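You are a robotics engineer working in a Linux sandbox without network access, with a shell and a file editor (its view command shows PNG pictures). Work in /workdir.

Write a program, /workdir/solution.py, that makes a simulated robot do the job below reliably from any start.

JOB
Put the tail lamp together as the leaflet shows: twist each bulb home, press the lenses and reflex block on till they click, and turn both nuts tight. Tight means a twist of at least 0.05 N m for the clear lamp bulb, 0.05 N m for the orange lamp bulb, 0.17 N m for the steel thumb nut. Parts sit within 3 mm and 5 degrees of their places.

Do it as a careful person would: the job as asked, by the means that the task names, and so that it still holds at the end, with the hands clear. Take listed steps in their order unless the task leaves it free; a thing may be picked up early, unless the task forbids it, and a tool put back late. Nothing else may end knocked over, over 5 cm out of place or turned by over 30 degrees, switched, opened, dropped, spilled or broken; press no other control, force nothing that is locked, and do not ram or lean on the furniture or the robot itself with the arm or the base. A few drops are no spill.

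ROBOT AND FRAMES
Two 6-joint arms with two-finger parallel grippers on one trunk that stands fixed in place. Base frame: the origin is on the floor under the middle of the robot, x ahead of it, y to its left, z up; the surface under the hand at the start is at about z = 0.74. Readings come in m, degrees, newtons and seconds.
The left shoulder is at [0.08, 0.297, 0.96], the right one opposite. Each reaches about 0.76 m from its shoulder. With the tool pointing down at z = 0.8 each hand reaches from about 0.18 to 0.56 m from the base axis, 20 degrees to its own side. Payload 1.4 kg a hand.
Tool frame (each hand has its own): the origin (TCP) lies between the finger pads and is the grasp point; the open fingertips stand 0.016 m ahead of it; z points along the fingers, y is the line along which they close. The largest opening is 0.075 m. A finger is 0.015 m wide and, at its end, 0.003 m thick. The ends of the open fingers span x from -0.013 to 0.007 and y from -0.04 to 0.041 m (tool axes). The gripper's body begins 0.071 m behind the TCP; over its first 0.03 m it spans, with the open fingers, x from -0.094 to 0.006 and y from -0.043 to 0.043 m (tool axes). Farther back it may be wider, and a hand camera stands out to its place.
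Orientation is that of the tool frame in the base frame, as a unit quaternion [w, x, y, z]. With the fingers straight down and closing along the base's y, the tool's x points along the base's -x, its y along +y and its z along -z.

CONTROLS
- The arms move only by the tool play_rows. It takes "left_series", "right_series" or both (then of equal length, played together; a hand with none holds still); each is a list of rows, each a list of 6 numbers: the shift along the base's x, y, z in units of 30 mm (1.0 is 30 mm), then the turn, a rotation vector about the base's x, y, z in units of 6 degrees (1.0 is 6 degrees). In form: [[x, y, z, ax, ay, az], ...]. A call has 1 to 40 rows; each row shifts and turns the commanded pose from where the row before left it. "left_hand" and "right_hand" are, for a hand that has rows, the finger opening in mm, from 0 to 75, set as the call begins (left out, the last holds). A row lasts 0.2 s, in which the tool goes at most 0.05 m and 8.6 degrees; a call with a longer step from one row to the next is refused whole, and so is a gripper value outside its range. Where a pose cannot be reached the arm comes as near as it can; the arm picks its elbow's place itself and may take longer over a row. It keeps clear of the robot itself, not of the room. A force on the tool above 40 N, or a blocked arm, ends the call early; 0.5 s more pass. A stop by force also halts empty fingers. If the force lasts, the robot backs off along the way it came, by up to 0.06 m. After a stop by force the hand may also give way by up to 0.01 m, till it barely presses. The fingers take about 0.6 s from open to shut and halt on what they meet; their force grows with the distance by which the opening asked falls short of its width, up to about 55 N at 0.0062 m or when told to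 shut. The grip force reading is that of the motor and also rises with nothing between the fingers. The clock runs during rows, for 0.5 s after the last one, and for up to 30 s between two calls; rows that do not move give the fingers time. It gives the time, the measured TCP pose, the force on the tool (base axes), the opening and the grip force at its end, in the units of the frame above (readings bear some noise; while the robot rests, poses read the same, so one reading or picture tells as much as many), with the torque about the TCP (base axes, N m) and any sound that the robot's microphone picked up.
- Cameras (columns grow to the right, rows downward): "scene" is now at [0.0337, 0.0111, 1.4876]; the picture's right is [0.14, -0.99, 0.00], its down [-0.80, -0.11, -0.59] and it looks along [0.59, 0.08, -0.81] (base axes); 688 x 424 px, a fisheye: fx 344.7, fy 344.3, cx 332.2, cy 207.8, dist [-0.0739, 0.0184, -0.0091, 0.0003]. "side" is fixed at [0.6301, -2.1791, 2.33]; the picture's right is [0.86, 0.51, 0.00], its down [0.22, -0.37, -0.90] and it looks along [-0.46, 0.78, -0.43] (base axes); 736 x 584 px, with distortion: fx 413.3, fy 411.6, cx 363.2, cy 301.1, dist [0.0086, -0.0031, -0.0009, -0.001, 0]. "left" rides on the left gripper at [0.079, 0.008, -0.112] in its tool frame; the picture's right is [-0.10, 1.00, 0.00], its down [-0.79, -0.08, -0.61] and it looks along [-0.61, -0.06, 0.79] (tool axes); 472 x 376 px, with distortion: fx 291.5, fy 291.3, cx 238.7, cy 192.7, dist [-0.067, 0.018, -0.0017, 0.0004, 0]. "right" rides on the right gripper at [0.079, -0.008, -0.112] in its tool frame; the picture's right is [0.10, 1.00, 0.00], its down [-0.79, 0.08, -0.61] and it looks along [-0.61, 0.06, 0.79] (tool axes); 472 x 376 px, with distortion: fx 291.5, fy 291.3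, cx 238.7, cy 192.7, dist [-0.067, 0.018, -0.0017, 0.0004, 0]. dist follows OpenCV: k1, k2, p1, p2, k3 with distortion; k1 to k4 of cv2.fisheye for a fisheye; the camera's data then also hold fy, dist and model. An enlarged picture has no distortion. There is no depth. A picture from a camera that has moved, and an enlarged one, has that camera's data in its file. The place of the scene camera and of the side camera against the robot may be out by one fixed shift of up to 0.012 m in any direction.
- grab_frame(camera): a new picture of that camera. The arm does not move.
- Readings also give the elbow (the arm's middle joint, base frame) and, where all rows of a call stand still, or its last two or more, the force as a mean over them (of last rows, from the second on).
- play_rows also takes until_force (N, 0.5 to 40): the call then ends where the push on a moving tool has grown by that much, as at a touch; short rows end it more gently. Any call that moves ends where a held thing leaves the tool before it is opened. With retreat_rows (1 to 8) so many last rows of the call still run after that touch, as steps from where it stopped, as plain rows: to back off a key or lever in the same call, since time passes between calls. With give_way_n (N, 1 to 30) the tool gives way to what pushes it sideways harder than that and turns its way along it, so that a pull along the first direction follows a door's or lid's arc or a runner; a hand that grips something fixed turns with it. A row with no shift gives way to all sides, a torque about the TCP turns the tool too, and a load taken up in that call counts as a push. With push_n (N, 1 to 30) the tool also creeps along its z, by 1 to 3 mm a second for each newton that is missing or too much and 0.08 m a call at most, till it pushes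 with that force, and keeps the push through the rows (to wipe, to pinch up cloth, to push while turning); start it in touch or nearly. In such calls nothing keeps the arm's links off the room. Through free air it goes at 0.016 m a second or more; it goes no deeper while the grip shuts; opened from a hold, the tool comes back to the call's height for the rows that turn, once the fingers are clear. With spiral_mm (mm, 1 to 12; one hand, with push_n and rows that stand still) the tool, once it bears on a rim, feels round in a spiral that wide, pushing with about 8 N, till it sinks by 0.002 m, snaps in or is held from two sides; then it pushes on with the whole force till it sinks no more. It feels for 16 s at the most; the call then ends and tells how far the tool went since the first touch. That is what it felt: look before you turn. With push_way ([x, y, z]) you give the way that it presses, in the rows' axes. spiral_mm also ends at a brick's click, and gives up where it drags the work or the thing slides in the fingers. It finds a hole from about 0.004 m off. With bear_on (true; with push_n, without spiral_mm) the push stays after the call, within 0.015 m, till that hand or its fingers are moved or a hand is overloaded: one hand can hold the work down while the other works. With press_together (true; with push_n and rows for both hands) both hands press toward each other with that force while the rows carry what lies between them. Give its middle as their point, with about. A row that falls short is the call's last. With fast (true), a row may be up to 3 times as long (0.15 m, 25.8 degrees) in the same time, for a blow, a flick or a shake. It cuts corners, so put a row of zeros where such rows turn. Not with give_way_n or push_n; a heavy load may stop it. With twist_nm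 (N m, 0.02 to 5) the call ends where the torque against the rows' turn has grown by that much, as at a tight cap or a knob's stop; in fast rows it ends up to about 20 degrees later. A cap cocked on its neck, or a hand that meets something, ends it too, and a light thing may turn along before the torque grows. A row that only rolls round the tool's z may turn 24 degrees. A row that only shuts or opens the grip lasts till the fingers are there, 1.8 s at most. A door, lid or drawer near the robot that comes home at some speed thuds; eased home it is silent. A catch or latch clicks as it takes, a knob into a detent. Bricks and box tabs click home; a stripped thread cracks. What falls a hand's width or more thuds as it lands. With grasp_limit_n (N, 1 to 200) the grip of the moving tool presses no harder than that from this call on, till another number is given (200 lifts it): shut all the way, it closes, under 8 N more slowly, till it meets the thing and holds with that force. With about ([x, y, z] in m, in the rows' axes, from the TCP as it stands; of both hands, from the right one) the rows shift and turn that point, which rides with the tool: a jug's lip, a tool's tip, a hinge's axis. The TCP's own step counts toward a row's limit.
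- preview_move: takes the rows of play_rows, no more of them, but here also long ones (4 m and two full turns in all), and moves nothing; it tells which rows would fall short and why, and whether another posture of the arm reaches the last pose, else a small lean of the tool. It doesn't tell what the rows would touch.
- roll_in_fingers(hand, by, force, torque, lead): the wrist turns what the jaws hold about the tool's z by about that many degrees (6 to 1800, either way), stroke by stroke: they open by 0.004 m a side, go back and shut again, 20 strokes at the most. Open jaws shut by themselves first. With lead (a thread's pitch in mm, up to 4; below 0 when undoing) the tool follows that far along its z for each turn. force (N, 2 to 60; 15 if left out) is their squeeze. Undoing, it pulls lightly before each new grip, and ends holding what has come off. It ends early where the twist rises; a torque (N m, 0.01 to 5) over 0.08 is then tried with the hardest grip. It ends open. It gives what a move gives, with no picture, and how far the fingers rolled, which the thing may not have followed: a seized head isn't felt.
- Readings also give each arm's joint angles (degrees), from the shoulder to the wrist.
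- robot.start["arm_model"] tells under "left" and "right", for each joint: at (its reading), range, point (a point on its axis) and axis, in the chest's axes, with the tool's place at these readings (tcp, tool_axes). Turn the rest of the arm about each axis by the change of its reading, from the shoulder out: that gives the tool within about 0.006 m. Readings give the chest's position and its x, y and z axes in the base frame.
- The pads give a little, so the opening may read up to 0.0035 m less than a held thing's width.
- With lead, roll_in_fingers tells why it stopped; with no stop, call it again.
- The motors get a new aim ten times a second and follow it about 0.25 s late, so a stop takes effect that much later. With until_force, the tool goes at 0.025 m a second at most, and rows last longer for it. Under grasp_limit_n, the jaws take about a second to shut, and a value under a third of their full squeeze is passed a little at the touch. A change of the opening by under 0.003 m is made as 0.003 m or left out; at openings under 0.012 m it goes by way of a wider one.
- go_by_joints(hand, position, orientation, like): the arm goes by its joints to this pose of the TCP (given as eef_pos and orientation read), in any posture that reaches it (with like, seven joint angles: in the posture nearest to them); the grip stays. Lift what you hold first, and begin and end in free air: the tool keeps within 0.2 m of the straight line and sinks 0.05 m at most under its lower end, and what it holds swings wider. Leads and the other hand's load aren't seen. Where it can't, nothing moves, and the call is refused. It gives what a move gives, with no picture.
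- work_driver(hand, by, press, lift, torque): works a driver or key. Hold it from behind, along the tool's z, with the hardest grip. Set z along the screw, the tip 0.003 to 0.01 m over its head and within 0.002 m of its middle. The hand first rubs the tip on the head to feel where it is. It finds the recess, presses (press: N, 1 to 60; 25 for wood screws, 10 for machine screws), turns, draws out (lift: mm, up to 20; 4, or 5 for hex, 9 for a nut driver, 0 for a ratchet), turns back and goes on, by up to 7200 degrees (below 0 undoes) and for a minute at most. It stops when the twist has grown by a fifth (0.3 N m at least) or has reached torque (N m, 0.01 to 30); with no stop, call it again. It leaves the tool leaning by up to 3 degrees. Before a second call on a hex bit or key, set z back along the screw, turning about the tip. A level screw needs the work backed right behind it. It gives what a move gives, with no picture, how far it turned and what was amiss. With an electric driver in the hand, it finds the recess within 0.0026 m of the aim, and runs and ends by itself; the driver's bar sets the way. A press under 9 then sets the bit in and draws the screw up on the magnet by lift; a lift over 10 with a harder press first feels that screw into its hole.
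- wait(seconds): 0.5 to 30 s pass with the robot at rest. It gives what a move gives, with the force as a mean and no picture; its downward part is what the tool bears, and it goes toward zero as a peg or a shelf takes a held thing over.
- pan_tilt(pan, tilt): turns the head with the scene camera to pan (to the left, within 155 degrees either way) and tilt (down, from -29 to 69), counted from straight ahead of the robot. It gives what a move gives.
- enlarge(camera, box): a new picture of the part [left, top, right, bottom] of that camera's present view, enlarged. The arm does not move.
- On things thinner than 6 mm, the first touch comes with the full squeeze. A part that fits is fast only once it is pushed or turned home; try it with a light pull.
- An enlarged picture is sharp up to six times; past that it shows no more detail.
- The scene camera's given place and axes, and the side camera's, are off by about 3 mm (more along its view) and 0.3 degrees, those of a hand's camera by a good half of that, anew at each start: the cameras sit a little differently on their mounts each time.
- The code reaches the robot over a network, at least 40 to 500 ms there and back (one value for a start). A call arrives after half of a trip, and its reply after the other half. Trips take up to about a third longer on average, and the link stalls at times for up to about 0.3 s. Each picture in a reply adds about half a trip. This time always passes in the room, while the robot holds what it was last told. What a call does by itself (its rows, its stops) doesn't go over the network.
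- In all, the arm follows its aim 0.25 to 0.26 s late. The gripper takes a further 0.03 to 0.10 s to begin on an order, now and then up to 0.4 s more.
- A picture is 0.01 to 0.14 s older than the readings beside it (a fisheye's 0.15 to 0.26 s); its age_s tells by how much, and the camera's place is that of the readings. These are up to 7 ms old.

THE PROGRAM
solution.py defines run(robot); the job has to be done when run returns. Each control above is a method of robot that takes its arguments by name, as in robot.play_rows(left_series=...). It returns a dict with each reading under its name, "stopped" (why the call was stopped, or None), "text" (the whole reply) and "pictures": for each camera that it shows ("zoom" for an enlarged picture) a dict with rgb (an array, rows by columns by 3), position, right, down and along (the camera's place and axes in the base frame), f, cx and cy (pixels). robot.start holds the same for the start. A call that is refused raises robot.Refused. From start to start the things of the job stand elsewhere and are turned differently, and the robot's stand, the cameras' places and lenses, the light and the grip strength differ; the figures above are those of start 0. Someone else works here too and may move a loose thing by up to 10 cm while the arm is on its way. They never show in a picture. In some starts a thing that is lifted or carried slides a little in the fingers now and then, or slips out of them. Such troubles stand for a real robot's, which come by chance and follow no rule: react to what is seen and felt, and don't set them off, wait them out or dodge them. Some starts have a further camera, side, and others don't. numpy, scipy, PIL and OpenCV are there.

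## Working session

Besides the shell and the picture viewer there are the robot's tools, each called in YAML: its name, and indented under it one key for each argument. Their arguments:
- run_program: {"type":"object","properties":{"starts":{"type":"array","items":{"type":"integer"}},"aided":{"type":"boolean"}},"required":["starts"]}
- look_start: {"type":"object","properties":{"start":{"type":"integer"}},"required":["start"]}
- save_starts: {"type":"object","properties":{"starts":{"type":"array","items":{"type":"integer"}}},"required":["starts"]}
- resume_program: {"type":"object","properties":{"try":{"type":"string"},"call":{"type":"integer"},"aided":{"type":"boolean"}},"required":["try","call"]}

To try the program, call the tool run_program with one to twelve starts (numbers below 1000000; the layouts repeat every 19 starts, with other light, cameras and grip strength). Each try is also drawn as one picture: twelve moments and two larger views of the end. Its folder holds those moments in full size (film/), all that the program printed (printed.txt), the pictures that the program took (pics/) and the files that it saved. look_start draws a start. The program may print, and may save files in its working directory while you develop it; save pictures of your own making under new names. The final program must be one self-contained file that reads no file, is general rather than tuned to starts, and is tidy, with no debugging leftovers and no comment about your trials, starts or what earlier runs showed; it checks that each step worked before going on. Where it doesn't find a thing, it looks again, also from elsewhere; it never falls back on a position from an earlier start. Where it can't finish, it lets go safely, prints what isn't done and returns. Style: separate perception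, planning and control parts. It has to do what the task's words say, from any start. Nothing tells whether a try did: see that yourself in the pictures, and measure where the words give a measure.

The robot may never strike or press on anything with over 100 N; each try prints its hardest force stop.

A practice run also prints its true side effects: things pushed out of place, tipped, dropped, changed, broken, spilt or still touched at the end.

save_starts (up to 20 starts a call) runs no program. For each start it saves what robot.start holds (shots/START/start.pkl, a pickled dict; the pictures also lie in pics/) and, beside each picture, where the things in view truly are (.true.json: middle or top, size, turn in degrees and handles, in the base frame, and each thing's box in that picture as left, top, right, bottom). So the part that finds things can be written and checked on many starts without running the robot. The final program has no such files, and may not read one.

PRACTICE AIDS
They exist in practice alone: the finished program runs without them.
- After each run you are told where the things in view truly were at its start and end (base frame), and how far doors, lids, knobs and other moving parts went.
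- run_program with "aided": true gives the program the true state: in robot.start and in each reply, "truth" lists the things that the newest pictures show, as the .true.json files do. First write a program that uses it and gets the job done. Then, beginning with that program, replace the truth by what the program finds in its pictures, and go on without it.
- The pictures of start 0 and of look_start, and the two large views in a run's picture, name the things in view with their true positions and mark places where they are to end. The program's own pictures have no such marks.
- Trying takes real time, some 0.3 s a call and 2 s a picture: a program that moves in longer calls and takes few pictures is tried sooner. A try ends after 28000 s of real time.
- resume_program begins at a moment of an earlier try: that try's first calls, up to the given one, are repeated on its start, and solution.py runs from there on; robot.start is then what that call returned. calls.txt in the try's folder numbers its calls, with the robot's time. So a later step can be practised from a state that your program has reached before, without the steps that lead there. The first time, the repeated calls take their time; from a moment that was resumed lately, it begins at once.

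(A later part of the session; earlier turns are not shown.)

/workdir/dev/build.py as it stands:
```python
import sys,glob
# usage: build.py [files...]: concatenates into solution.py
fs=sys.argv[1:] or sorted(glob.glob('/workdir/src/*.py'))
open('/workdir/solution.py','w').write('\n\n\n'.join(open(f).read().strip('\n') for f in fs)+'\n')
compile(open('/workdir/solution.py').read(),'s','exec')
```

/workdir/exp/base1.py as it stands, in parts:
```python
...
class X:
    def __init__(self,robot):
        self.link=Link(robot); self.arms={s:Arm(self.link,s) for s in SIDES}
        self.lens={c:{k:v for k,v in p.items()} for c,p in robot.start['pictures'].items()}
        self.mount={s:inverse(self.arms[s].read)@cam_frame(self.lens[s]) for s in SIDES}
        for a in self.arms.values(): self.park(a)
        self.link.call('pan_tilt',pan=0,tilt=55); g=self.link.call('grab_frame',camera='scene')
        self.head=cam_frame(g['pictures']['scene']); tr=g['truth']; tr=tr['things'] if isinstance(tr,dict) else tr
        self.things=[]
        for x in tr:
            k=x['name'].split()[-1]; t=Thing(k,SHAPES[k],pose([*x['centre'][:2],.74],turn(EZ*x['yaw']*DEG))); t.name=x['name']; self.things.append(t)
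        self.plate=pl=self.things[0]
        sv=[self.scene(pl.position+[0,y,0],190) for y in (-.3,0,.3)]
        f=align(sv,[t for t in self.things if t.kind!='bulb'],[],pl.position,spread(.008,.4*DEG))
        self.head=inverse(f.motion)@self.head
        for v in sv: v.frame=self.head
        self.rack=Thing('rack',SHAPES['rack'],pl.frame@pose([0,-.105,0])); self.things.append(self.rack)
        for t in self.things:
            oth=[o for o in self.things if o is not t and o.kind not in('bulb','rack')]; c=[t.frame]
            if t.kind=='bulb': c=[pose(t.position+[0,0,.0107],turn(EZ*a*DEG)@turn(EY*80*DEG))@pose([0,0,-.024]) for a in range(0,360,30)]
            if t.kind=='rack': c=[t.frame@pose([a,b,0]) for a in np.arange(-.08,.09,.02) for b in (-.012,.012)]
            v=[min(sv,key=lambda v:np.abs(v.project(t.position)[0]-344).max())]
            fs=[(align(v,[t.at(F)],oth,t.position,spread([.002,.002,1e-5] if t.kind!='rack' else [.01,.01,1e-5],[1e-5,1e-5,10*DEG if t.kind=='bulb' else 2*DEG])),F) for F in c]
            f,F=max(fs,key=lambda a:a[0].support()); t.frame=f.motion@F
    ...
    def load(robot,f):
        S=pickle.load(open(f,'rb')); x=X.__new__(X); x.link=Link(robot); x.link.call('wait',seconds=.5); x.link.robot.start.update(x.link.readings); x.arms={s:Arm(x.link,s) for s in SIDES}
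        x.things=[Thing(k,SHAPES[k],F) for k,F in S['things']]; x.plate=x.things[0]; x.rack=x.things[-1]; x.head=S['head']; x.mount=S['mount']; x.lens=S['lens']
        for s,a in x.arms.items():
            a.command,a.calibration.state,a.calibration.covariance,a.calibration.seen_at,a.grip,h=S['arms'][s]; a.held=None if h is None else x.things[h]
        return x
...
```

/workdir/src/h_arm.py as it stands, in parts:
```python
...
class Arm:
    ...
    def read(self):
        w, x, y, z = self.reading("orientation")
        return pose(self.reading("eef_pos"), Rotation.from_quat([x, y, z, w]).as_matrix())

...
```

```bash
cd /workdir && cat src/d_vision.py src/h_arm.py
```

```text
# =============================================================================
# Perception: pictures, and laying the shapes' edges onto them
# =============================================================================

OPPONENTS = np.array([[1 / 3, 1 / 3, 1 / 3], [0.6, -0.6, 0.0], [0.4, 0.4, -0.8]], np.float32)
PLAIN_EDGE = 0.02


class View:
    """A picture without distortion, and the pose of its camera (axes: right, down, along)."""

    def __init__(self, picture, frame):
        self.rgb, self.frame = picture["rgb"], frame
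        self.focal, self.centre = picture["f"], np.array([picture["cx"], picture["cy"]])
        self.size = np.array(self.rgb.shape[1::-1])
        self.smooth = cv2.GaussianBlur(self.rgb.astype(np.float32), (0, 0), 0.7)

    @property
    def eye(self):
        return self.frame[:3, 3]

    def project(self, points):
        local = carry(inverse(self.frame), points)
        depth = np.maximum(local[..., 2], 1e-4)
        return self.centre + self.focal * local[..., :2] / depth[..., None], depth

    def contains(self, pixels, border=3):
        return np.all((pixels > border) & (pixels < self.size - 1 - border), axis=-1)

    def colours(self, pixels):
        return cv2.remap(self.smooth, pixels.astype(np.float32), None, cv2.INTER_LINEAR,
                         borderMode=cv2.BORDER_REPLICATE)

    def contrast(self, pixels, normals, reach):
        """Edge strength at whole steps from -reach to reach along each normal."""
        lines = pixels[:, None] + np.arange(-reach - 1, reach + 2)[:, None] * normals[:, None]
        along = normals[:, None, ::-1] * [1.3, -1.3]
        colour = (self.colours(lines - along) + self.colours(lines) + self.colours(lines + along)) / 3
        slope = (colour[:, 2:] - colour[:, :-2]) @ OPPONENTS.T / 2
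        level = cv2.blur(colour.mean(-1), (15, 1))[:, 1:-1]
        return np.linalg.norm(slope, axis=-1) / (level + 30)


class Outline:
    """The edge points that some things should show in a view."""

    def __init__(self, view, things, screens=(), spacing=3.0):
        rows = [np.zeros((0, 8))]
        for index, thing in enumerate(things):
            points, normals, weights, lengths = thing.shape.contours(carry(inverse(thing.frame), view.eye))
            points, normals = carry(thing.frame, points), normals @ thing.frame[:3, :3].T
            pixels, depth = view.project(points)
            steps = np.cumsum(np.minimum(lengths * view.focal / depth / spacing, 1))
            keep = (np.diff(np.floor(steps), prepend=0) > 0) & view.contains(pixels) & (depth > 0.03)
            row = np.column_stack([points, normals, weights, np.full(len(points), index)])[keep]
            if len(row):
                rows.append(row[~thing.hides(view.eye, row[:, :3], -0.8 * MM)])
        rows = np.vstack(rows)
        for index, thing in enumerate([*things, *screens]):
            if len(rows):
                rows = rows[~thing.hides(view.eye, rows[:, :3], thing.swell) | (rows[:, 7] == index)]
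        self.view = view
        self.points, self.planes, self.weights = rows[:, :3], rows[:, 3:6], rows[:, 6]
        self.owners = rows[:, 7].astype(int)
        flat = self.planes @ view.frame[:3, :2]
        self.normals = flat / np.linalg.norm(flat, axis=1, keepdims=True)
        self.scale = view.focal / view.project(self.points)[1] / np.linalg.norm(flat, axis=1)

    def jacobian(self, pivot):
        """Pixels that each point moves across its edge for a small shift and turn about the pivot."""
        return np.hstack([self.planes, np.cross(self.points - pivot, self.planes)]) * self.scale[:, None]

    def contrast(self, motion, reach):
        if not len(self.points):
            return np.zeros((0, 2 * reach + 1), np.float32)
        return self.view.contrast(self.view.project(carry(motion, self.points))[0], self.normals, reach)


def spread(shift, angle, axes=None):
    """Covariance of a pose from the deviations of its shift and turn, along these axes."""
    basis = np.kron(np.eye(2), np.eye(3) if axes is None else axes)
    return basis @ np.diag(np.r_[np.ones(3) * shift, np.ones(3) * angle] ** 2) @ basis.T


def small_motion(step, pivot):
    return shifted(turned(np.eye(4), step[3:], pivot), step[:3])


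def edge_peaks(contrast):
    """How sure an edge is at each inner step of the profiles (0 to 1), and its exact place."""
    before, here, after = contrast[:, :-2], contrast[:, 1:-1], contrast[:, 2:]
    sure = np.where((here >= before) & (here > after), here ** 2 / (here ** 2 + PLAIN_EDGE ** 2), 0)
    reach = here.shape[1] // 2
    fraction = 0.5 * (after - before) / np.maximum(2 * here - before - after, 1e-6)
    return sure, np.arange(-reach, reach + 1) + np.clip(fraction, -0.5, 0.5)


@dataclass
class Fit:
    motion: np.ndarray          # carries the things to where they are seen
    step: np.ndarray            # the same as a shift and a turn about the pivot
    information: np.ndarray     # what the pictures tell about that step
    surprise: float             # its size in deviations of the prior
    matched: np.ndarray         # for each thing, the weight of the edge points found
    expected: np.ndarray        # and of those looked for

    def support(self, index=slice(None)):
        return np.sum(self.matched[index]) / (np.sum(self.expected[index]) + 3)


def coarse_step(outlines, pivot, root):
    """The best of many poses from the prior, in the units of the prior's root."""
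    moves = np.vstack([o.jacobian(pivot) for o in outlines]) @ root
    weights = np.concatenate([o.weights for o in outlines])
    reach = int(np.clip(3 * np.percentile(np.linalg.norm(moves, axis=1), 80) + 3, 5, 70))
    sure = edge_peaks(np.vstack([o.contrast(np.eye(4), reach + 1) for o in outlines]))[0] ** 2
    some = slice(None, None, len(moves) // 350 + 1)
    moves, weights, sure = moves[some].astype(np.float32), weights[some] / weights[some].sum(), sure[some]
    sizes, modes = np.linalg.eigh(moves.T @ (moves * weights[:, None]))
    sizes = np.sqrt(np.maximum(sizes, 1e-6))
    random = np.random.default_rng(0)
    best, width, starts = np.zeros((1, 6)), 1.3 * sizes.max(), np.arange(len(moves)) * sure.shape[1]
    while True:
        blur = max(width / 4, 1.0)
        kernel = np.exp(-0.5 * (np.arange(-int(3 * blur), int(3 * blur) + 1) / blur) ** 2)
        padded = np.pad(sure, ((0, 0), (len(kernel) // 2,) * 2))
        soft = np.max([padded[:, i:i + sure.shape[1]] * k for i, k in enumerate(kernel)], axis=0)
        soft[:, [0, -1]] = 0
        noise = random.normal(size=(1500, 6)) * np.minimum(width / sizes, 1.3 if len(best) == 1 else 0.5)
        tries = np.vstack([best, best[random.integers(len(best), size=1500)] + noise @ modes.T])
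        columns = np.clip(tries.astype(np.float32) @ moves.T + reach + 0.5, 0, 2 * reach).astype(np.int32)
        score = soft.ravel()[columns + starts] @ weights - 0.004 * np.sum(tries ** 2, 1)
        best = tries[np.argsort(-score)[:25]]
        if width < 2:
            return best[0]
        width /= 2


def align(views, things, screens, pivot, prior, search=True):
    """The rigid motion that lays the things' edges onto those in the views.

    prior is the covariance of that motion about the pivot; screens only hide."""
    values, vectors = np.linalg.eigh(prior)
    root = vectors * np.sqrt(np.maximum(values, 0))
    outlines = [Outline(view, things, screens) for view in views]
    state, drawn, nothing = np.zeros(6), np.eye(4), np.zeros(len(things))
    if search and sum(len(o.points) for o in outlines) >= 8:
        state = coarse_step(outlines, pivot, root)
        drawn = small_motion(root @ state, pivot)
        outlines = [Outline(view, [t.at(drawn @ t.frame) for t in things], screens) for view in views]
    if sum(len(o.points) for o in outlines) < 8:
        return Fit(np.eye(4), np.zeros(6), np.zeros((6, 6)), 0.0, nothing, nothing)
    jacobian = np.vstack([o.jacobian(carry(drawn, pivot)) for o in outlines])
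    weights = np.concatenate([o.weights for o in outlines])
    owners = np.concatenate([o.owners for o in outlines])
    moves, rows = jacobian @ root, np.arange(len(weights))
    for width in (3.0, 2.2, 1.6, 1.2, 0.9, 0.9, 0.9):
        motion = small_motion(root @ state, pivot) @ inverse(drawn)
        contrast = np.vstack([o.contrast(motion, 8) for o in outlines])
        sure, places = edge_peaks(contrast)
        choice = (sure * np.sqrt(contrast[:, 1:-1]) * np.exp(-0.5 * (places / (1.3 * width)) ** 2)).argmax(1)
        sure, offsets = sure[rows, choice], places[rows, choice]
        change = np.zeros(6)
        for _ in range(3):
            trust = weights * sure * np.exp(-0.5 * ((offsets - moves @ change) / width) ** 2)
            change = np.linalg.solve(moves.T @ (moves * trust[:, None]) + np.eye(6),
                                     moves.T @ (trust * offsets) - state)
        state = state + change
    found = weights * np.minimum(sure / 0.4, 1) ** 2 * (np.abs(offsets - moves @ change) < 1.3)
    return Fit(small_motion(root @ state, pivot), root @ state, jacobian.T @ (jacobian * trust[:, None]),
               np.linalg.norm(state), np.bincount(owners, found, len(things)),
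               np.bincount(owners, weights, len(things)))
# =============================================================================
# Control: the arms
# =============================================================================

WIDEST = 0.075
STILL = [0.0] * 6


class Calibration:
    """Kalman filter for the way from an arm's readings to where its tool truly is.

    Its state: an offset for each joint, the sag of four joints under their load, the place of the
    arm's root, and a rest that holds only near the posture in which it was seen."""

    REST = np.r_[[0.7 * MM] * 3, [0.2 * DEG] * 3]
    MASSES = (1.2, 0.8, 0.4, 0.8)       # at the elbow, the two wrist joints and in the gripper

    def __init__(self, kinematics):
        self.kinematics = kinematics
        self.state = np.r_[np.zeros(6), np.array([0.05, 0.02, 0.35, 0.05]) * DEG, np.zeros(12)]
        self.covariance = np.diag(np.r_[np.array([0.7, 1.0, 1.0, 2.0, 2.0, 2.0]) * DEG,
                                        np.array([0.04, 0.05, 0.3, 0.3]) * DEG,
                                        [6 * MM] * 2, 3 * MM, [0.3 * DEG] * 3, self.REST] ** 2)
        self.seen_at = np.zeros(6)

    def loads(self, joints):
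        tool, points, axes = self.kinematics.chain(joints)
        masses = zip(self.MASSES, (points[2], points[3], points[4], points[5] + 0.07 * tool[:3, 2]), (2, 3, 4, 6))
        moments = sum(mass * (place - points) * (np.arange(6) < count)[:, None] for mass, place, count in masses)
        return np.sum(axes * np.cross(moments, -9.8 * EZ), axis=1)[1:5]

    def offsets(self, joints):
        return self.state[:6] + np.r_[0, self.state[6:10] * self.loads(joints), 0]

    def nearness(self, joints):
        return np.exp(-np.linalg.norm(joints - self.seen_at) / (60 * DEG))

    @property
    def root(self):
        return small_motion(self.state[10:16], self.kinematics.root)

    def true_pose(self, read):
        joints = self.kinematics.solve(read)[0]
        tool = self.root @ self.kinematics.forward(joints + self.offsets(joints))
        return small_motion(self.state[16:] * self.nearness(joints), tool[:3, 3]) @ tool

    def read_pose(self, tool):
        joints = self.kinematics.solve(inverse(self.root) @ tool)[0]
        rest = self.state[16:] * self.nearness(joints - self.offsets(joints))
        joints = self.kinematics.solve(inverse(self.root) @ small_motion(-rest, tool[:3, 3]) @ tool)[0]
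        return self.kinematics.forward(joints - self.offsets(joints - self.offsets(joints)))

    def _sensitivity(self, joints):
        """Moves the filter's rest to this posture; gives the tool's shift and turn for a change of state."""
        keep = np.r_[np.ones(16), np.full(6, 0.97 * self.nearness(joints))]
        self.state = self.state * np.r_[np.ones(16), np.full(6, self.nearness(joints))]
        self.covariance = (self.covariance * np.outer(keep, keep)
                           + np.diag(np.r_[np.zeros(16), self.REST ** 2] * (1 - keep ** 2)))
        self.seen_at = joints
        true = joints + self.offsets(joints)
        jacobian, root = self.kinematics.jacobian(true), np.eye(6)
        root[:3, 3:] = np.cross(np.eye(3), self.kinematics.forward(true)[:3, 3] - self.kinematics.root).T
        return np.hstack([jacobian, jacobian[:, 1:5] * self.loads(joints), root, np.eye(6)])

    def doubt(self, read):
        """Covariance of the true pose about the TCP."""
        sensitivity = self._sensitivity(self.kinematics.solve(read)[0])
        return sensitivity @ self.covariance @ sensitivity.T

    def learn(self, read, seen, information):
        """Takes in that the tool was seen at this pose."""
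        for final in (False, True):
            sensitivity = self._sensitivity(self.kinematics.solve(read)[0])
            doubt = sensitivity @ self.covariance @ sensitivity.T
            gain = self.covariance @ sensitivity.T @ np.linalg.inv(doubt)
            self.state = self.state + gain @ np.concatenate(difference(seen, self.true_pose(read)))
            if final:
                left = np.linalg.inv(np.linalg.inv(doubt) + information)
                self.covariance = self.covariance - gain @ (doubt - left) @ gain.T


class Arm:
    """One arm: what it reads, where it truly is, and its plain moves."""

    def __init__(self, link, side):
        self.link, self.side = link, side
        self.kinematics = Kinematics(side)
        self.calibration = Calibration(self.kinematics)
        self.command = self.read
        self.held, self.grip = None, None       # the thing in the fingers and its pose in tool axes

    def reading(self, name):
        return self.link.readings[f"{self.side}_{name}"]

    @property
    def read(self):
        w, x, y, z = self.reading("orientation")
        return pose(self.reading("eef_pos"), Rotation.from_quat([x, y, z, w]).as_matrix())

    @property
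    def tool(self):
        return self.calibration.true_pose(self.read)

    @property
    def opening(self):
        return self.reading("opening")

    def solve(self, tools):
        """Joints and their room for true poses."""
        offsets = self.calibration.offsets(np.array([0, 45, 70, 45, 0, 0]) * DEG)
        return self.kinematics.solve(inverse(self.calibration.root) @ tools, offsets)

    def forward(self, joints):
        return self.calibration.root @ self.kinematics.forward(joints)

    def hand(self):
        return hand_things(self.tool, self.opening, self.kinematics.mirror)

    def body(self):
        """The hand and the links, as things that hide others."""
        _, points, axes = self.kinematics.chain(self.solve(self.tool)[0])
        links = []
        for shape, start, end in zip((LINK, LINK, WRIST), points[1:4], points[2:5]):
            z = unit(end - start)
            frame = pose(start, np.stack([np.cross(axes[1], z), axes[1], z], axis=1))
            links.append(Thing("arm", shape, self.calibration.root @ frame, 10 * MM))
        return self.hand() + links

    def play(self, commands, opening=None, pause=0, stride=0.04, **options):
        """Leads the commanded pose through these poses, given as the arm reads them."""
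        rows, last = [], self.command
        for command in commands:
            shift, angle = difference(command, last)
            count = int(max(np.linalg.norm(shift) / stride, np.linalg.norm(angle) / (8.3 * DEG))) + 1
            rows += [(np.r_[shift / 0.03, angle / (6 * DEG)] / count).tolist()] * count
            last = command
        rows += [STILL] * (pause or not rows)
        if opening is not None:
            options[f"{self.side}_hand"] = float(np.clip(opening, 0, WIDEST) / MM)
        for first in range(0, len(rows), 40):
            reply = self.link.call("play_rows", **{f"{self.side}_series": rows[first:first + 40]}, **options)
            if reply["stopped"] or "out of reach" in reply["text"]:
                self.command = self.read
                return False
        self.command = last
        return True

    def follow(self, tools, **options):
        """Leads the tool through these true poses."""
        return self.play([self.calibration.read_pose(tool) for tool in tools], **options)

    def nudge(self, shift, angle=(0, 0, 0), **options):
        return self.play([turned(shifted(self.command, shift), angle)], **options)
```

```bash
cd /workdir && python3 - <<'E'
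import re
s=open('exp/base1.py').read()
s=s.replace("""        self.things=[]
        for x in tr:
""","""        self.things=[]
        st=int(os.getcwd().split('start')[-1].split('_')[0])
        tr=[x for x in tr if x['name']!='leaflet']
        for c in EXTRA.get(st,[]):
            if not any(np.hypot(x['centre'][0]-c[0],x['centre'][1]-c[1])<.01 for x in tr): tr.append(dict(name='nut',centre=c,yaw=0))
        for x in tr:
""")
s=s.replace("DATA=[]","DATA=[]\nEXTRA={18:[(0.539,0.277),(0.628,0.191)]}")
open('exp/base1.py','w').write(s)
E
python3 dev/build.py src/[abcd]_*.py src/h_arm.py exp/base1.py exp/e5.py; ls shots/18 shots/18/pics; python3 - <<'E'
import json,glob
for f in glob.glob('/workdir/shots/18/pics/*.true.json'):
    t=json.load(open(f)); t=t['things'] if isinstance(t,dict) else t
    print(f)
    if 'scene' in f:
      for x in t: print(x['name'],x.get('centre'),x.get('yaw'),x.get('tilt'))
E
```

```text
shots/18:
pics
start.pkl

shots/18/pics:
000_left.json
000_left.png
000_left.true.json
000_right.json
000_right.png
000_right.true.json
000_scene.json
000_scene.png
000_scene.true.json
/workdir/shots/18/pics/000_scene.true.json
lamp back plate [0.464, -0.063, 0.758] -87.0 0
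lamp reflector [0.33, 0.133, 0.751] -11.0 0
lamp reflector [0.334, 0.271, 0.751] 128.0 0
lamp reflector [0.486, 0.407, 0.751] 43.0 0
lamp reflector [0.684, 0.329, 0.751] 26.0 0
lamp rim [0.578, -0.037, 0.746] -93.0 0
clear lamp bulb [0.379, 0.184, 0.751] -123.0 80
orange lamp bulb [0.316, 0.064, 0.751] -175.0 80
clear lamp bulb [0.485, 0.216, 0.751] -106.0 81
clear lamp bulb [0.617, 0.262, 0.751] 50.0 81
red lens [0.582, -0.301, 0.769] -17.0 0
orange lens [0.402, -0.338, 0.769] 26.0 0
clear lens [0.513, -0.505, 0.769] -179.0 0
red lens [0.579, -0.407, 0.769] -64.0 0
red reflex block [0.358, -0.192, 0.753] 65.0 0
steel thumb nut [0.539, 0.277, 0.748] -69.0 0
/workdir/shots/18/pics/000_right.true.json
/workdir/shots/18/pics/000_left.true.json
```

run_program:
  starts: [18]
  aided: true

```text
start 18: the program ran to its end; ended at 142 s after 153 calls; force stops 0; side effects: none; picture: runs/008_start18/film.png
truly, at the start (base frame, m): lamp back plate middle [0.464, -0.063, 0.758], turned -87.0 degrees; lamp reflector middle [0.33, 0.133, 0.751], turned -11.0 degrees; lamp reflector middle [0.334, 0.271, 0.751], turned 128.0 degrees; lamp reflector middle [0.486, 0.407, 0.751], turned 43.0 degrees; lamp reflector middle [0.684, 0.329, 0.751], turned 26.0 degrees; lamp rim middle [0.578, -0.037, 0.746], turned -93.0 degrees; clear lamp bulb middle [0.379, 0.184, 0.751], turned -123.0 degrees; orange lamp bulb middle [0.316, 0.064, 0.751], turned -175.0 degrees; clear lamp bulb middle [0.485, 0.216, 0.751], turned -106.0 degrees; clear lamp bulb middle [0.617, 0.262, 0.751], turned 50.0 degrees; red lens middle [0.582, -0.301, 0.769], turned -17.0 degrees; orange lens middle [0.402, -0.338, 0.769], turned 26.0 degrees; clear lens middle [0.513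, -0.505, 0.769], turned -179.0 degrees; red lens middle [0.579, -0.407, 0.769], turned -64.0 degrees; red reflex block middle [0.358, -0.192, 0.753], turned 65.0 degrees; steel thumb nut middle [0.539, 0.277, 0.748], turned -69.0 degrees
truly, at the end (base frame, m): lamp back plate middle [0.464, -0.063, 0.758], turned -87.0 degrees; lamp reflector middle [0.33, 0.133, 0.751], turned -11.0 degrees; lamp reflector middle [0.455, 0.055, 0.777], turned 93.0 degrees; lamp reflector middle [0.486, 0.407, 0.751], turned 43.0 degrees; lamp reflector middle [0.686, 0.33, 0.751], turned 27.0 degrees; lamp rim middle [0.578, -0.037, 0.746], turned -93.0 degrees; clear lamp bulb middle [0.379, 0.184, 0.751], turned -123.0 degrees; orange lamp bulb middle [0.316, 0.064, 0.751], turned -175.0 degrees; clear lamp bulb middle [0.485, 0.216, 0.751], turned -106.0 degrees; clear lamp bulb middle [0.705, 0.215, 0.751], turned 94.0 degrees; red lens middle [0.582, -0.301, 0.769], turned -17.0 degrees; orange lens middle [0.468, -0.143, 0.781], turned 92.0 degrees; red lens middle [0.579, -0.407, 0.769], turned -64.0 degrees; red reflex block middle [0.358, -0.192, 0.753], turned 65.0 degrees; leaflet middle [0.792, -0.092, 0.873], turned -101.0 degrees
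```

```bash
cd /workdir && cut -c1-200 runs/008_start18/log.txt
```

```text
  locate 10 [-0.3 -1.2 -1.3] [-2.4  0.1  1.7] sup 0.86 sur 1.6
  locate 12 [-0.5  2.2 -0.9] [-0.  -0.1  0.4] sup 0.87 sur 3.6
settle1 13 12.5 d [ 0.3 -1.   0. ] [ 0.1  0.2 -0.1] cmd [-1.6 -1.  -2. ] F [-0.4, -0.5, 0.3] [0.04, 0.02, -0.05] op 68.0 0.1
settle1 15 14.7 d [ 0.1 -0.6  0.4] [0.1 0.2 0.2] cmd [-1.6 -0.8 -1.6] F [-0.1, 0.2, 1.1] [0.01, 0.01, 0.02] op 68.0 0.0
grip 16 17.7 d [-1.  -0.6 -0.8] [-0.1  0.  -0.1] cmd [-0.5 -0.8 -0.4] F [-0.3, 0.4, 0.0] [0.0, 0.02, -0.01] op 48.5 15.4
lift 17 18.9 d [-2.9  0.9 37.5] [-0.   0.6 -0. ] cmd [ 2.9 -0.9  2.5] F [1.9, -0.3, -3.2] [0.04, -0.07, -0.03] op 48.5 15.1
  inhand 18 [ 1.4  0.5 -0.6] [ 0.  -0.5  0. ] sup 0.90 ('reflector', [0.332, 0.274, 0.79], 129.0, 1, {'foot_top_z': [0.778, 0.801]})
  locate 21 [ 0.2 -1.   1.1] [0.1 0.4 0.1] sup 0.87 sur 2.3
  locate 23 [-1.2 -2.  -0.3] [-0.2  0.2 -0.3] sup 0.83 sur 5.2
  inhand 24 [-0.   0.   0.1] [-0.1  0.1  0. ] sup 0.93 ('reflector', [0.458, 0.052, 0.801], 103.0, 1, {'foot_top_z': [0.789, 0.813]})
settle4 28 27.8 d [-0.1  0.1 -0.6] [0.1 0.1 0.1] cmd [-0.9 -2.8 -1.9] F [4.6, -2.0, -0.8] [-0.01, -0.05, 0.02] op 48.5 15.4
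down 29 28.6 d [-0.5  0.1 14.8] [0.1 0.3 0.1] cmd [-0.4 -2.8 -5. ] F [-1.1, 0.6, 1.7] [-0.01, -0.05, -0.04] op 48.5 15.5
down 30 29.4 d [-0.5  0.1 14.5] [0.1 0.3 0.1] cmd [-0.4 -2.8 -9.7] F [1.6, -0.1, 3.4] [0.03, 0.04, -0.03] op 48.5 15.0
down 31 30.2 d [-0.3  0.4 14.1] [0.1 0.3 0.1] cmd [ -0.6  -3.1 -14.3] F [-4.4, 3.3, 4.8] [0.02, 0.01, 0.01] op 48.5 15.4
  locate 32 [ 0.3  0.3 -0.6] [-0.1  0.4 -0. ] sup 0.87 sur 1.9
  inhand 33 [-0.4  0.4  0.4] [ 0.1 -0.2  0. ] sup 0.89 ('reflector', [0.456, 0.05, 0.785], 103.0, 1, {'foot_top_z': [0.773, 0.797]})
stuck 33 30.2 d [-1.1  0.5 15.1] [ 0.3 -0.3 -0. ] cmd [ -0.6  -3.1 -14.3] F [-4.4, 3.3, 4.8] [0.02, 0.01, 0.01] op 48.5 15.4
settle5 39 35.3 d [ 0.1  0.1 -1. ] [ 0.2  0.2 -0.2] cmd [-0.4 -0.1 -0.8] F [-3.8, 2.2, 0.4] [-0.1, 0.0, 0.0] op 48.5 15.2
down 40 36.1 d [ 1.6 -0.9 15.2] [-0.1 -0.2 -0.1] cmd [-2.   0.9 -4.7] F [4.6, -1.7, 1.7] [-0.05, 0.01, 0.0] op 48.5 15.1
down 41 36.9 d [ 1.4 -1.4 14.7] [-0.1 -0.2 -0.2] cmd [-1.7  1.4 -9.2] F [2.8, 0.0, 4.1] [0.05, -0.03, -0.02] op 48.5 15.5
down 42 37.7 d [ 1.4 -1.1 14. ] [ 0.  -0.2 -0.1] cmd [ -1.7   1.1 -13.5] F [0.5, -0.1, 4.6] [-0.03, -0.02, -0.01] op 48.5 15.1
  locate 43 [0.7 0.8 0. ] [0.1 0.1 0. ] sup 0.87 sur 3.7
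  inhand 44 [-0.1  0.   0.1] [ 0. -0.  0.] sup 0.90 ('reflector', [0.458, 0.047, 0.783], 103.0, 1, {'foot_top_z': [0.772, 0.795]})
stuck 44 37.7 d [ 0.6 -1.9 14. ] [-0.1 -0.3  0. ] cmd [ -1.7   1.1 -13.5] F [0.5, -0.1, 4.6] [-0.03, -0.02, -0.01] op 48.5 15.1
settle3 48 41.2 d [-0.2  0.2 -0.2] [ 0.1 -0.1 -0. ] cmd [0.8 0.3 3.3] F [6.3, -3.8, -1.8] [0.02, 0.05, 0.01] op 48.5 15.2
down 49 42.0 d [ 0.7 -0.4 15.7] [-0.1 -0.3 -0. ] cmd [-0.1  0.9 -0.3] F [5.8, -3.5, -0.4] [0.01, 0.05, -0.02] op 48.5 15.2
down 50 42.8 d [ 1.1 -0.6 14.1] [-0.1 -0.4 -0. ] cmd [-0.5  1.1 -3.7] F [2.3, -1.0, 1.5] [0.03, 0.06, 0.03] op 48.5 15.5
down 51 43.6 d [ 1.2 -0.4 13.5] [-0.1 -0.4 -0. ] cmd [-0.6  0.9 -8.1] F [-2.7, 1.2, 6.8] [0.01, 0.02, 0.05] op 48.5 15.9
  locate 52 [0.6 0.9 0.3] [-0.   0.1  0.1] sup 0.88 sur 3.9
  inhand 53 [ 0.1 -0.  -0.1] [-0. -0. -0.] sup 0.91 ('reflector', [0.458, 0.048, 0.783], 103.0, 1, {'foot_top_z': [0.771, 0.795]})
stuck 53 43.6 d [ 0.7 -1.3 13.2] [-0.1 -0.6 -0. ] cmd [-0.6  0.9 -8.1] F [-2.7, 1.2, 6.8] [0.01, 0.02, 0.05] op 48.5 15.9
settle5 59 48.7 d [-0.2  0.   0.4] [ 0.1 -0.   0. ] cmd [ 1.4 -0.8  1.2] F [-1.4, 1.1, -0.1] [-0.01, 0.01, 0.02] op 48.5 14.8
down 60 49.5 d [ 1.7 -0.9 17. ] [-0.4 -0.5 -0. ] cmd [-0.5  0.1 -3.1] F [1.0, -0.3, 0.6] [0.01, 0.02, 0.01] op 48.5 15.0
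down 61 50.3 d [ 1.9 -1.6 14.6] [-0.4 -0.5 -0. ] cmd [-0.7  0.8 -5.7] F [0.8, 1.4, 3.0] [-0.06, -0.04, 0.01] op 48.5 15.6
down 62 51.1 d [ 1.9 -1.6 14.3] [-0.4 -0.5 -0. ] cmd [ -0.7   0.8 -10.4] F [-0.8, -0.8, 3.7] [0.0, -0.06, -0.01] op 48.5 15.5
  locate 63 [-0.7 -1.1  0. ] [-0.  -0.  -0.2] sup 0.86 sur 4.7
  inhand 64 [0.  0.  0.1] [ 0.1  0.5 -0. ] sup 0.91 ('reflector', [0.46, 0.049, 0.784], 103.0, 1, {'foot_top_z': [0.772, 0.796]})
stuck 64 51.1 d [ 2.6 -0.5 14.4] [-0.2 -0.   0. ] cmd [ -0.7   0.8 -10.4] F [-0.8, -0.8, 3.7] [0.0, -0.06, -0.01] op 48.5 15.5
down 66 53.1 d [ 0.1  1.  15.7] [0.2 0.2 0.1] cmd [-0.1 -1.  -0.4] F [-0.3, -0.4, 1.9] [-0.02, 0.0, -0.03] op 48.5 15.6
down 67 54.0 d [ 0.3  0.9 15.7] [0.2 0.1 0.1] cmd [-0.3 -0.9 -5.4] F [2.7, -1.1, 3.0] [0.02, 0.0, 0.05] op 48.5 14.9
down 68 54.8 d [ 0.2  0.7 15.2] [0.2 0.1 0.1] cmd [-0.2 -0.7 -9.9] F [1.7, -1.2, 6.3] [-0.01, 0.03, -0.01] op 48.5 15.1
('reflector', [0.455, 0.055, 0.778], 97.0, 35, {'foot_top_z': [0.751, 0.805]})
  locate 74 [-0.1  2.  -0.3] [ 0.2 -0.4  0.2] sup 0.94 sur 2.5
  locate 76 [-0.3  0.7  1. ] [-0.1 -0.4 -0.1] sup 0.91 sur 2.1
settle3 79 65.3 d [-1.1  0.4 -2.4] [0.2 0.5 0.1] cmd [2.6 1.  6.3] F [0.0, 0.3, -0.9] [0.04, 0.02, -0.03] op 45.6 0.2
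settle1 81 67.5 d [-0.5  0.4  1. ] [ 0.1 -0.4  0.1] cmd [-0.6  0.7 -1.3] F [-9.2, 1.1, 1.5] [0.06, -0.05, 0.0] op 45.6 0.1
grip 82 71.0 d [-0.8  0.6 -0.4] [-0.2 -0.  -0.1] cmd [-0.3  0.5  0.1] F [-1.6, -0.8, 0.1] [0.0, 0.0, 0.01] op 20.1 16.2
lift 83 72.2 d [-3.2  1.1 33.3] [-0.2  0.5 -0.1] cmd [ 3.1 -1.1  6.7] F [2.8, 0.0, -2.6] [0.02, -0.05, 0.02] op 20.1 16.4
  inhand 84 [ 3.5  1.8 -2.5] [0.2 3.3 0.1] sup 0.74 ('thumb nut', [0.628, 0.191, 0.748], 153.0, 0, {'foot_top_z': [0.74, 0.756]})
   !! 85 stopped in row 3 (left hand): the held thing left the tool; the commanded pose is now the measured one {'heard': 'thud', 'stopped in row 3 (left hand)': 'the held thing left the tool; the com
  locate 87 [-1.  -0.6  0. ] [-0.3 -0.2 -0.2] sup 0.89 sur 2.2
  locate 89 [-0.3  0.2 -1. ] [-0.1 -0.  -0.1] sup 0.87 sur 1.7
  inhand 90 [ 1.8 -3.4  0.2] [ 0.3 -1.4 -0.4] sup 0.12 None
settle7 98 85.3 d [-1.2  0.3 -1.6] [ 0.   0.2 -0. ] cmd [ 0.8  0.2 -0.6] F [-6.2, 3.1, 1.1] [0.01, 0.0, -0.01] op 0.0 10.5
down 99 86.1 d [ 0.2 -0.4 12.7] [-0.1 -0.2 -0. ] cmd [-0.6  0.9 -3.9] F [-1.4, 0.5, 1.2] [-0.01, 0.03, -0.01] op 0.0 10.2
down 100 86.9 d [ 0.7 -0.2  9.8] [-0.1 -0.2 -0. ] cmd [-1.1  0.7 -6. ] F [0.5, 0.5, 2.4] [-0.06, 0.0, 0.01] op 0.0 11.3
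down 101 87.7 d [0.9 0.5 9.2] [-0.1 -0.1 -0. ] cmd [ -1.4  -0.  -10.4] F [-5.0, 2.5, 4.1] [0.02, 0.0, 0.07] op 0.0 10.7
  inhand 102 [ 1.8 -2.1  0.8] [-0.3  0.1 -0.3] sup 0.25 None
SAVED 102
turn 103 89.1 d [0.6 0.1 9.3] [ -0.2   0.6 -20.5] cmd [ -0.6   1.1 -10.4] F [-3.4, 0.6, 1.5] [0.05, 0.02, 0.05] op 0.0 10.6
turn 104 90.3 d [1.5 1.  9.3] [ -0.2   1.6 -41.9] cmd [ -0.7   0.3 -10.1] F [-6.0, 2.0, 2.7] [0.03, -0.05, 0.09] op 0.0 10.7
turn 105 91.5 d [3.6 2.7 9.9] [  0.2   2.4 -62.6] cmd [ -2.1  -1.3 -10.3] F [3.0, -1.2, 1.3] [0.12, 0.0, 0.1] op 0.0 10.9
turn 106 92.7 d [ 5.3  2.5 10. ] [  0.8   3.  -83.7] cmd [ -3.6  -0.4 -10. ] F [4.3, -1.6, 3.8] [0.09, -0.07, 0.08] op 0.0 10.4
turn 107 93.9 d [ 6.2  1.4 10. ] [   1.2    3.9 -104.6] cmd [-3.9  1.7 -9.6] F [2.0, -2.4, 2.5] [0.04, -0.09, 0.03] op 0.0 11.0
turn 108 95.1 d [ 7.5  1.1 10.1] [   1.7    4.9 -125.9] cmd [-4.2  2.9 -9.4] F [5.4, -4.0, 4.5] [0.03, -0.02, 0.09] op 0.0 10.5
  inhand 109 [ 0.1 -1.3  1.1] [-1.1 -0.6  0.1] sup 0.55 None
None ('ack plate', [0.463, -0.063, 0.758], -87.0, 0, {'foot_top_z': [0.74, 0.777]})
  locate 117 [-1.3  2.8 -5.1] [1.4 2.2 0.5] sup 0.83 sur 1.6
  locate 119 [ 0.3  0.3 -0.1] [ 0.2 -0.1 -0. ] sup 0.86 sur 1.5
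settle1 120 112.3 d [-0.8 -0.2 -0.1] [-0.3 -0.1  0.1] cmd [ 0.9  0.  -2.9] F [-5.0, 0.4, 0.4] [-0.05, -0.08, 0.0] op 75.0 0.1
settle1 122 114.5 d [0.1 0.1 0.1] [-0.3 -0.1  0.1] cmd [-0.7 -0.  -3.3] F [-0.3, 0.0, 0.9] [-0.02, 0.06, 0.04] op 75.0 0.0
grip 123 116.9 d [-0.5  0.9 -1.9] [0.1 0.1 0.2] cmd [-0.1 -0.8 -1.4] F [0.5, 0.7, 1.8] [-0.01, 0.0, -0.04] op 57.5 26.8
lift 124 118.1 d [-0.6  1.3 36.3] [ 0.1 -0.   0.2] cmd [ 0.6 -1.3  3.7] F [-1.1, 0.2, -1.7] [-0.01, -0.03, -0.01] op 57.5 26.4
  inhand 125 [-1.3  2.3  0.8] [-0.3  0.2  0.2] sup 0.83 ('ange lens', [0.4, -0.335, 0.807], 27.0, 0, {'foot_top_z': [0.778, 0.836]})
  locate 128 [-1.7 -0.7  0.1] [-0.2  0.2 -0.2] sup 0.82 sur 1.3
  locate 130 [-0.3  0.7  0.8] [-0.1 -0.4 -0. ] sup 0.73 sur 1.7
  inhand 131 [-0.3  0.2 -0.3] [0.2 0.3 1.2] sup 0.83 ('ange lens', [0.467, -0.145, 0.802], 93.0, 1, {'foot_top_z': [0.773, 0.832]})
settle5 136 128.5 d [ 0.1  0.3 -0.9] [ 0.1  0.  -0.1] cmd [ 1.   0.6 -0.6] F [-1.3, -0.8, -0.5] [0.01, -0.02, 0.05] op 57.5 26.6
down 137 129.3 d [-0.2  0.2  3.3] [-0.   0.3 -0.1] cmd [ 1.3  0.7 -2.7] F [-1.2, -1.2, -0.2] [0.02, -0.05, 0.08] op 57.5 26.8
down 138 130.1 d [-0.2  0.2  3.1] [-0.   0.3 -0.1] cmd [ 1.3  0.7 -7.5] F [0.3, -0.4, 1.6] [0.0, 0.02, 0.05] op 57.5 26.5
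down 139 130.9 d [-0.2 -0.   2.8] [-0.   0.3 -0.2] cmd [  1.3   0.9 -12.2] F [-1.6, 0.5, 3.3] [0.01, 0.01, 0.08] op 57.5 26.7
  inhand 140 [ 0.  -0.2  0.2] [-0.  -0.1 -0.3] sup 0.85 ('ange lens', [0.467, -0.143, 0.785], 92.0, 1, {'foot_top_z': [0.756, 0.815]})
SAVED 140
press 141 131.8 d [-0.8  0.7  2.1] [-0.1  0.2 -0.1] cmd [  1.9   0.2 -21.5] F [4.5, 1.8, 9.9] [-0.02, 0.18, 0.21] op 57.5 27.0
press 142 132.6 d [-0.7  0.4  1.4] [-0.1  0.2 -0.1] cmd [  1.8   0.5 -30.8] F [-1.1, -1.4, 13.7] [0.0, 0.03, 0.3] op 57.5 26.5
press 143 133.4 d [-0.8  0.5  0.9] [-0.2  0.3  0.1] cmd [  1.9   0.4 -40.3] F [-1.9, -0.4, 17.4] [-0.02, 0.12, 0.36] op 57.5 27.0
press 144 134.2 d [-0.7  0.6  0.4] [-0.3  0.1  0.1] cmd [  1.8   0.3 -49.7] F [-4.8, -1.6, 20.2] [0.06, 0.13, 0.4] op 57.5 26.5
press 145 135.0 d [-0.7  0.9 -0.1] [-0.3  0.1  0.2] cmd [  1.8   0.  -59.2] F [-3.1, -1.8, 26.9] [0.1, 0.19, 0.36] op 57.5 26.6
press 146 135.8 d [ 0.1 -0.4 -5.1] [-0.5  0.1  0.2] cmd [  0.9   1.3 -64.3] F [-6.1, -3.9, 27.3] [0.31, 0.37, 0.27] op 57.5 26.6
press 147 136.6 d [-0.5 -1.1 -7.6] [-0.6  0.3  0.2] cmd [  1.5   1.9 -71.8] F [-10.0, -5.4, 30.4] [0.37, 0.04, 0.39] op 57.5 26.3
press 148 137.4 d [ -1.7   0.1 -10. ] [-0.8  0.8  0.2] cmd [  2.8   0.8 -79.5] F [-12.8, -6.0, 33.0] [0.43, -0.23, 0.52] op 57.5 26.8
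  inhand 149 [ 0.  -0.2  1.5] [0.8 0.8 0.2] sup 0.84 ('ange lens', [0.468, -0.143, 0.781], 92.0, 0, {'foot_top_z': [0.752, 0.81]})
relax 150 138.7 d [ 0.3 -0.6 -1.7] [-0.4  0.   0. ] cmd [-0.3  0.6  1.7] F [7.1, 3.3, -1.8] [-0.11, 0.03, -0.01] op 57.5 26.7
('ange lens', [0.468, -0.143, 0.781], 92.0, 0, {'foot_top_z': [0.752, 0.81]}) ('ack plate', [0.464, -0.063, 0.758], -87.0, 0, {'foot_top_z': [0.74, 0.777]})
```

View /workdir/runs/008_start18/film.png

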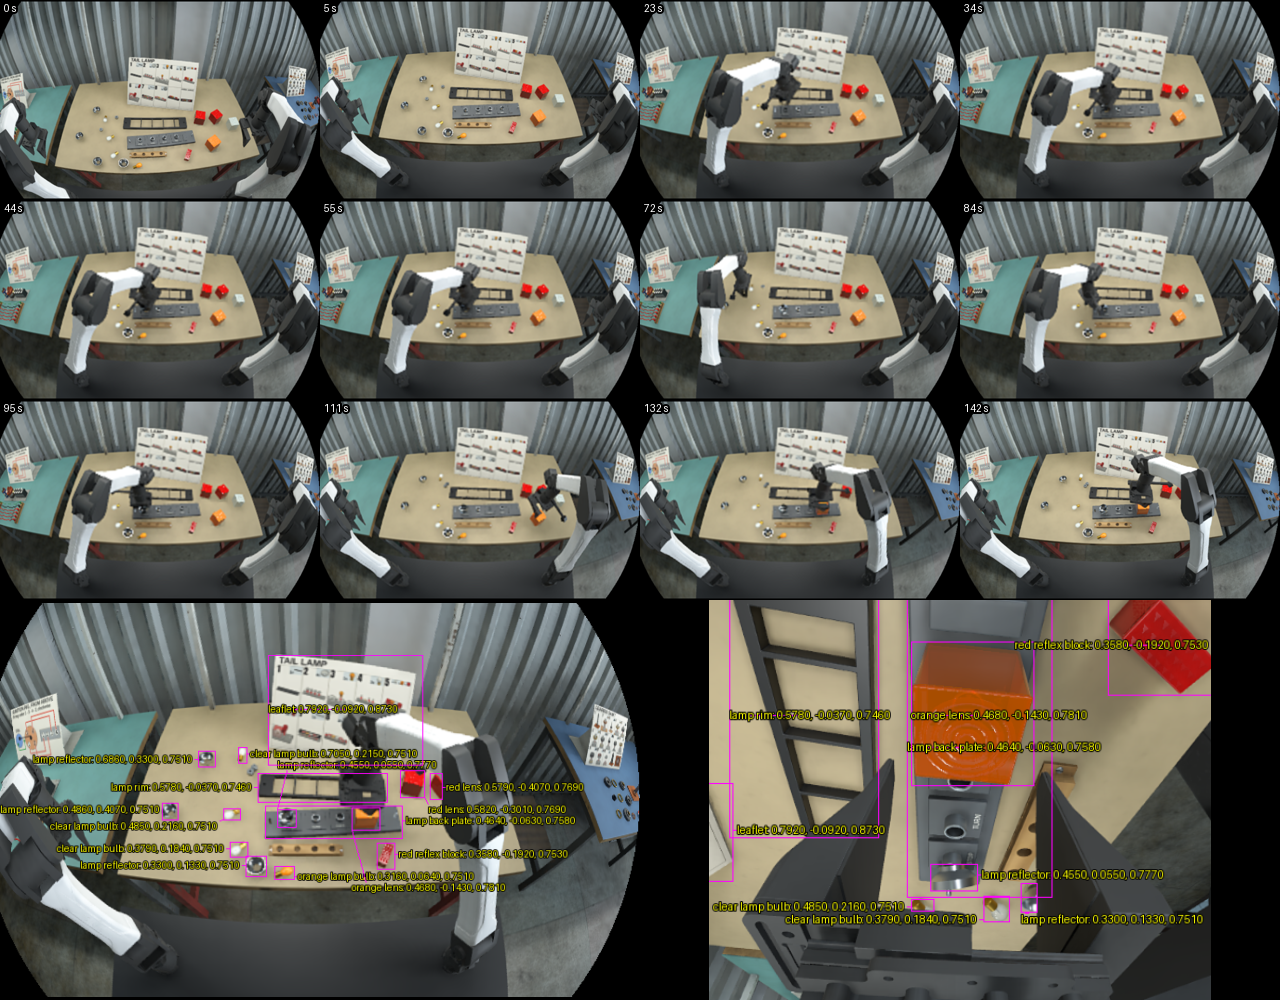

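```bash
cd /workdir && ls runs/008_start18 runs/008_start18/pics | head -70; sed -n '80,86p;143,149p' runs/008_start18/calls.txt | cut -c1-400; cat dev/mont.py
```

```text
runs/008_start18:
calls.txt
data.pkl
film
film.png
log.txt
pics
printed.txt
solution.py
state102.pkl
state140.pkl

runs/008_start18/pics:
000_left.json
000_left.png
000_right.json
000_right.png
000_scene.json
000_scene.png
005_scene.json
005_scene.png
006_zoom.json
006_zoom.png
007_zoom.json
007_zoom.png
008_zoom.json
008_zoom.png
012_zoom.json
012_zoom.png
014_zoom.json
014_zoom.png
021_zoom.json
021_zoom.png
025_zoom.json
025_zoom.png
027_zoom.json
027_zoom.png
028_zoom.json
028_zoom.png
037_zoom.json
037_zoom.png
038_zoom.json
038_zoom.png
049_zoom.json
049_zoom.png
050_zoom.json
050_zoom.png
059_zoom.json
059_zoom.png
060_zoom.json
060_zoom.png
072_zoom.json
072_zoom.png
073_zoom.json
073_zoom.png
081_zoom.json
081_zoom.png
085_zoom.json
085_zoom.png
087_zoom.json
087_zoom.png
097_zoom.json
097_zoom.png
100_zoom.json
100_zoom.png
103_zoom.json
103_zoom.png
104_zoom.json
104_zoom.png
117_zoom.json
80 66.7 s play_rows
81 67.5 s play_rows
82 71.0 s play_rows
83 72.2 s play_rows
84 72.2 s enlarge
85 74.4 s play_rows
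86 77.0 s play_rows
143 133.4 s play_rows
144 134.2 s play_rows
145 135.0 s play_rows
146 135.8 s play_rows
147 136.6 s play_rows
148 137.4 s play_rows
149 137.5 s enlarge
import sys, cv2, numpy as np
# usage: mont.py out cols scale files...
out=sys.argv[1]; cols=int(sys.argv[2]); sc=float(sys.argv[3]); fs=sys.argv[4:]
ims=[]
for f in fs:
    im=cv2.imread(f)
    im=cv2.resize(im,None,fx=sc,fy=sc,interpolation=cv2.INTER_AREA if sc<1 else cv2.INTER_CUBIC)
    cv2.putText(im,f.split('/')[-1][:-4],(4,14),0,0.45,(0,255,255),1)
    ims.append(im)
H=max(i.shape[0] for i in ims); W=max(i.shape[1] for i in ims)
rows=(len(ims)+cols-1)//cols
M=np.zeros((rows*H,cols*W,3),np.uint8)
for k,i in enumerate(ims):
    M[k//cols*H:k//cols*H+i.shape[0],k%cols*W:k%cols*W+i.shape[1]]=i
cv2.imwrite(out,M)
```

```bash
cd /workdir && P=runs/008_start18/pics; python3 dev/mont.py view/a.png 3 0.9 $P/027_zoom.png $P/060_zoom.png $P/081_zoom.png $P/087_zoom.png $P/097_zoom.png $(ls $P/*zoom.png | tail -2 | head -1)
```

```text
(no output)
```

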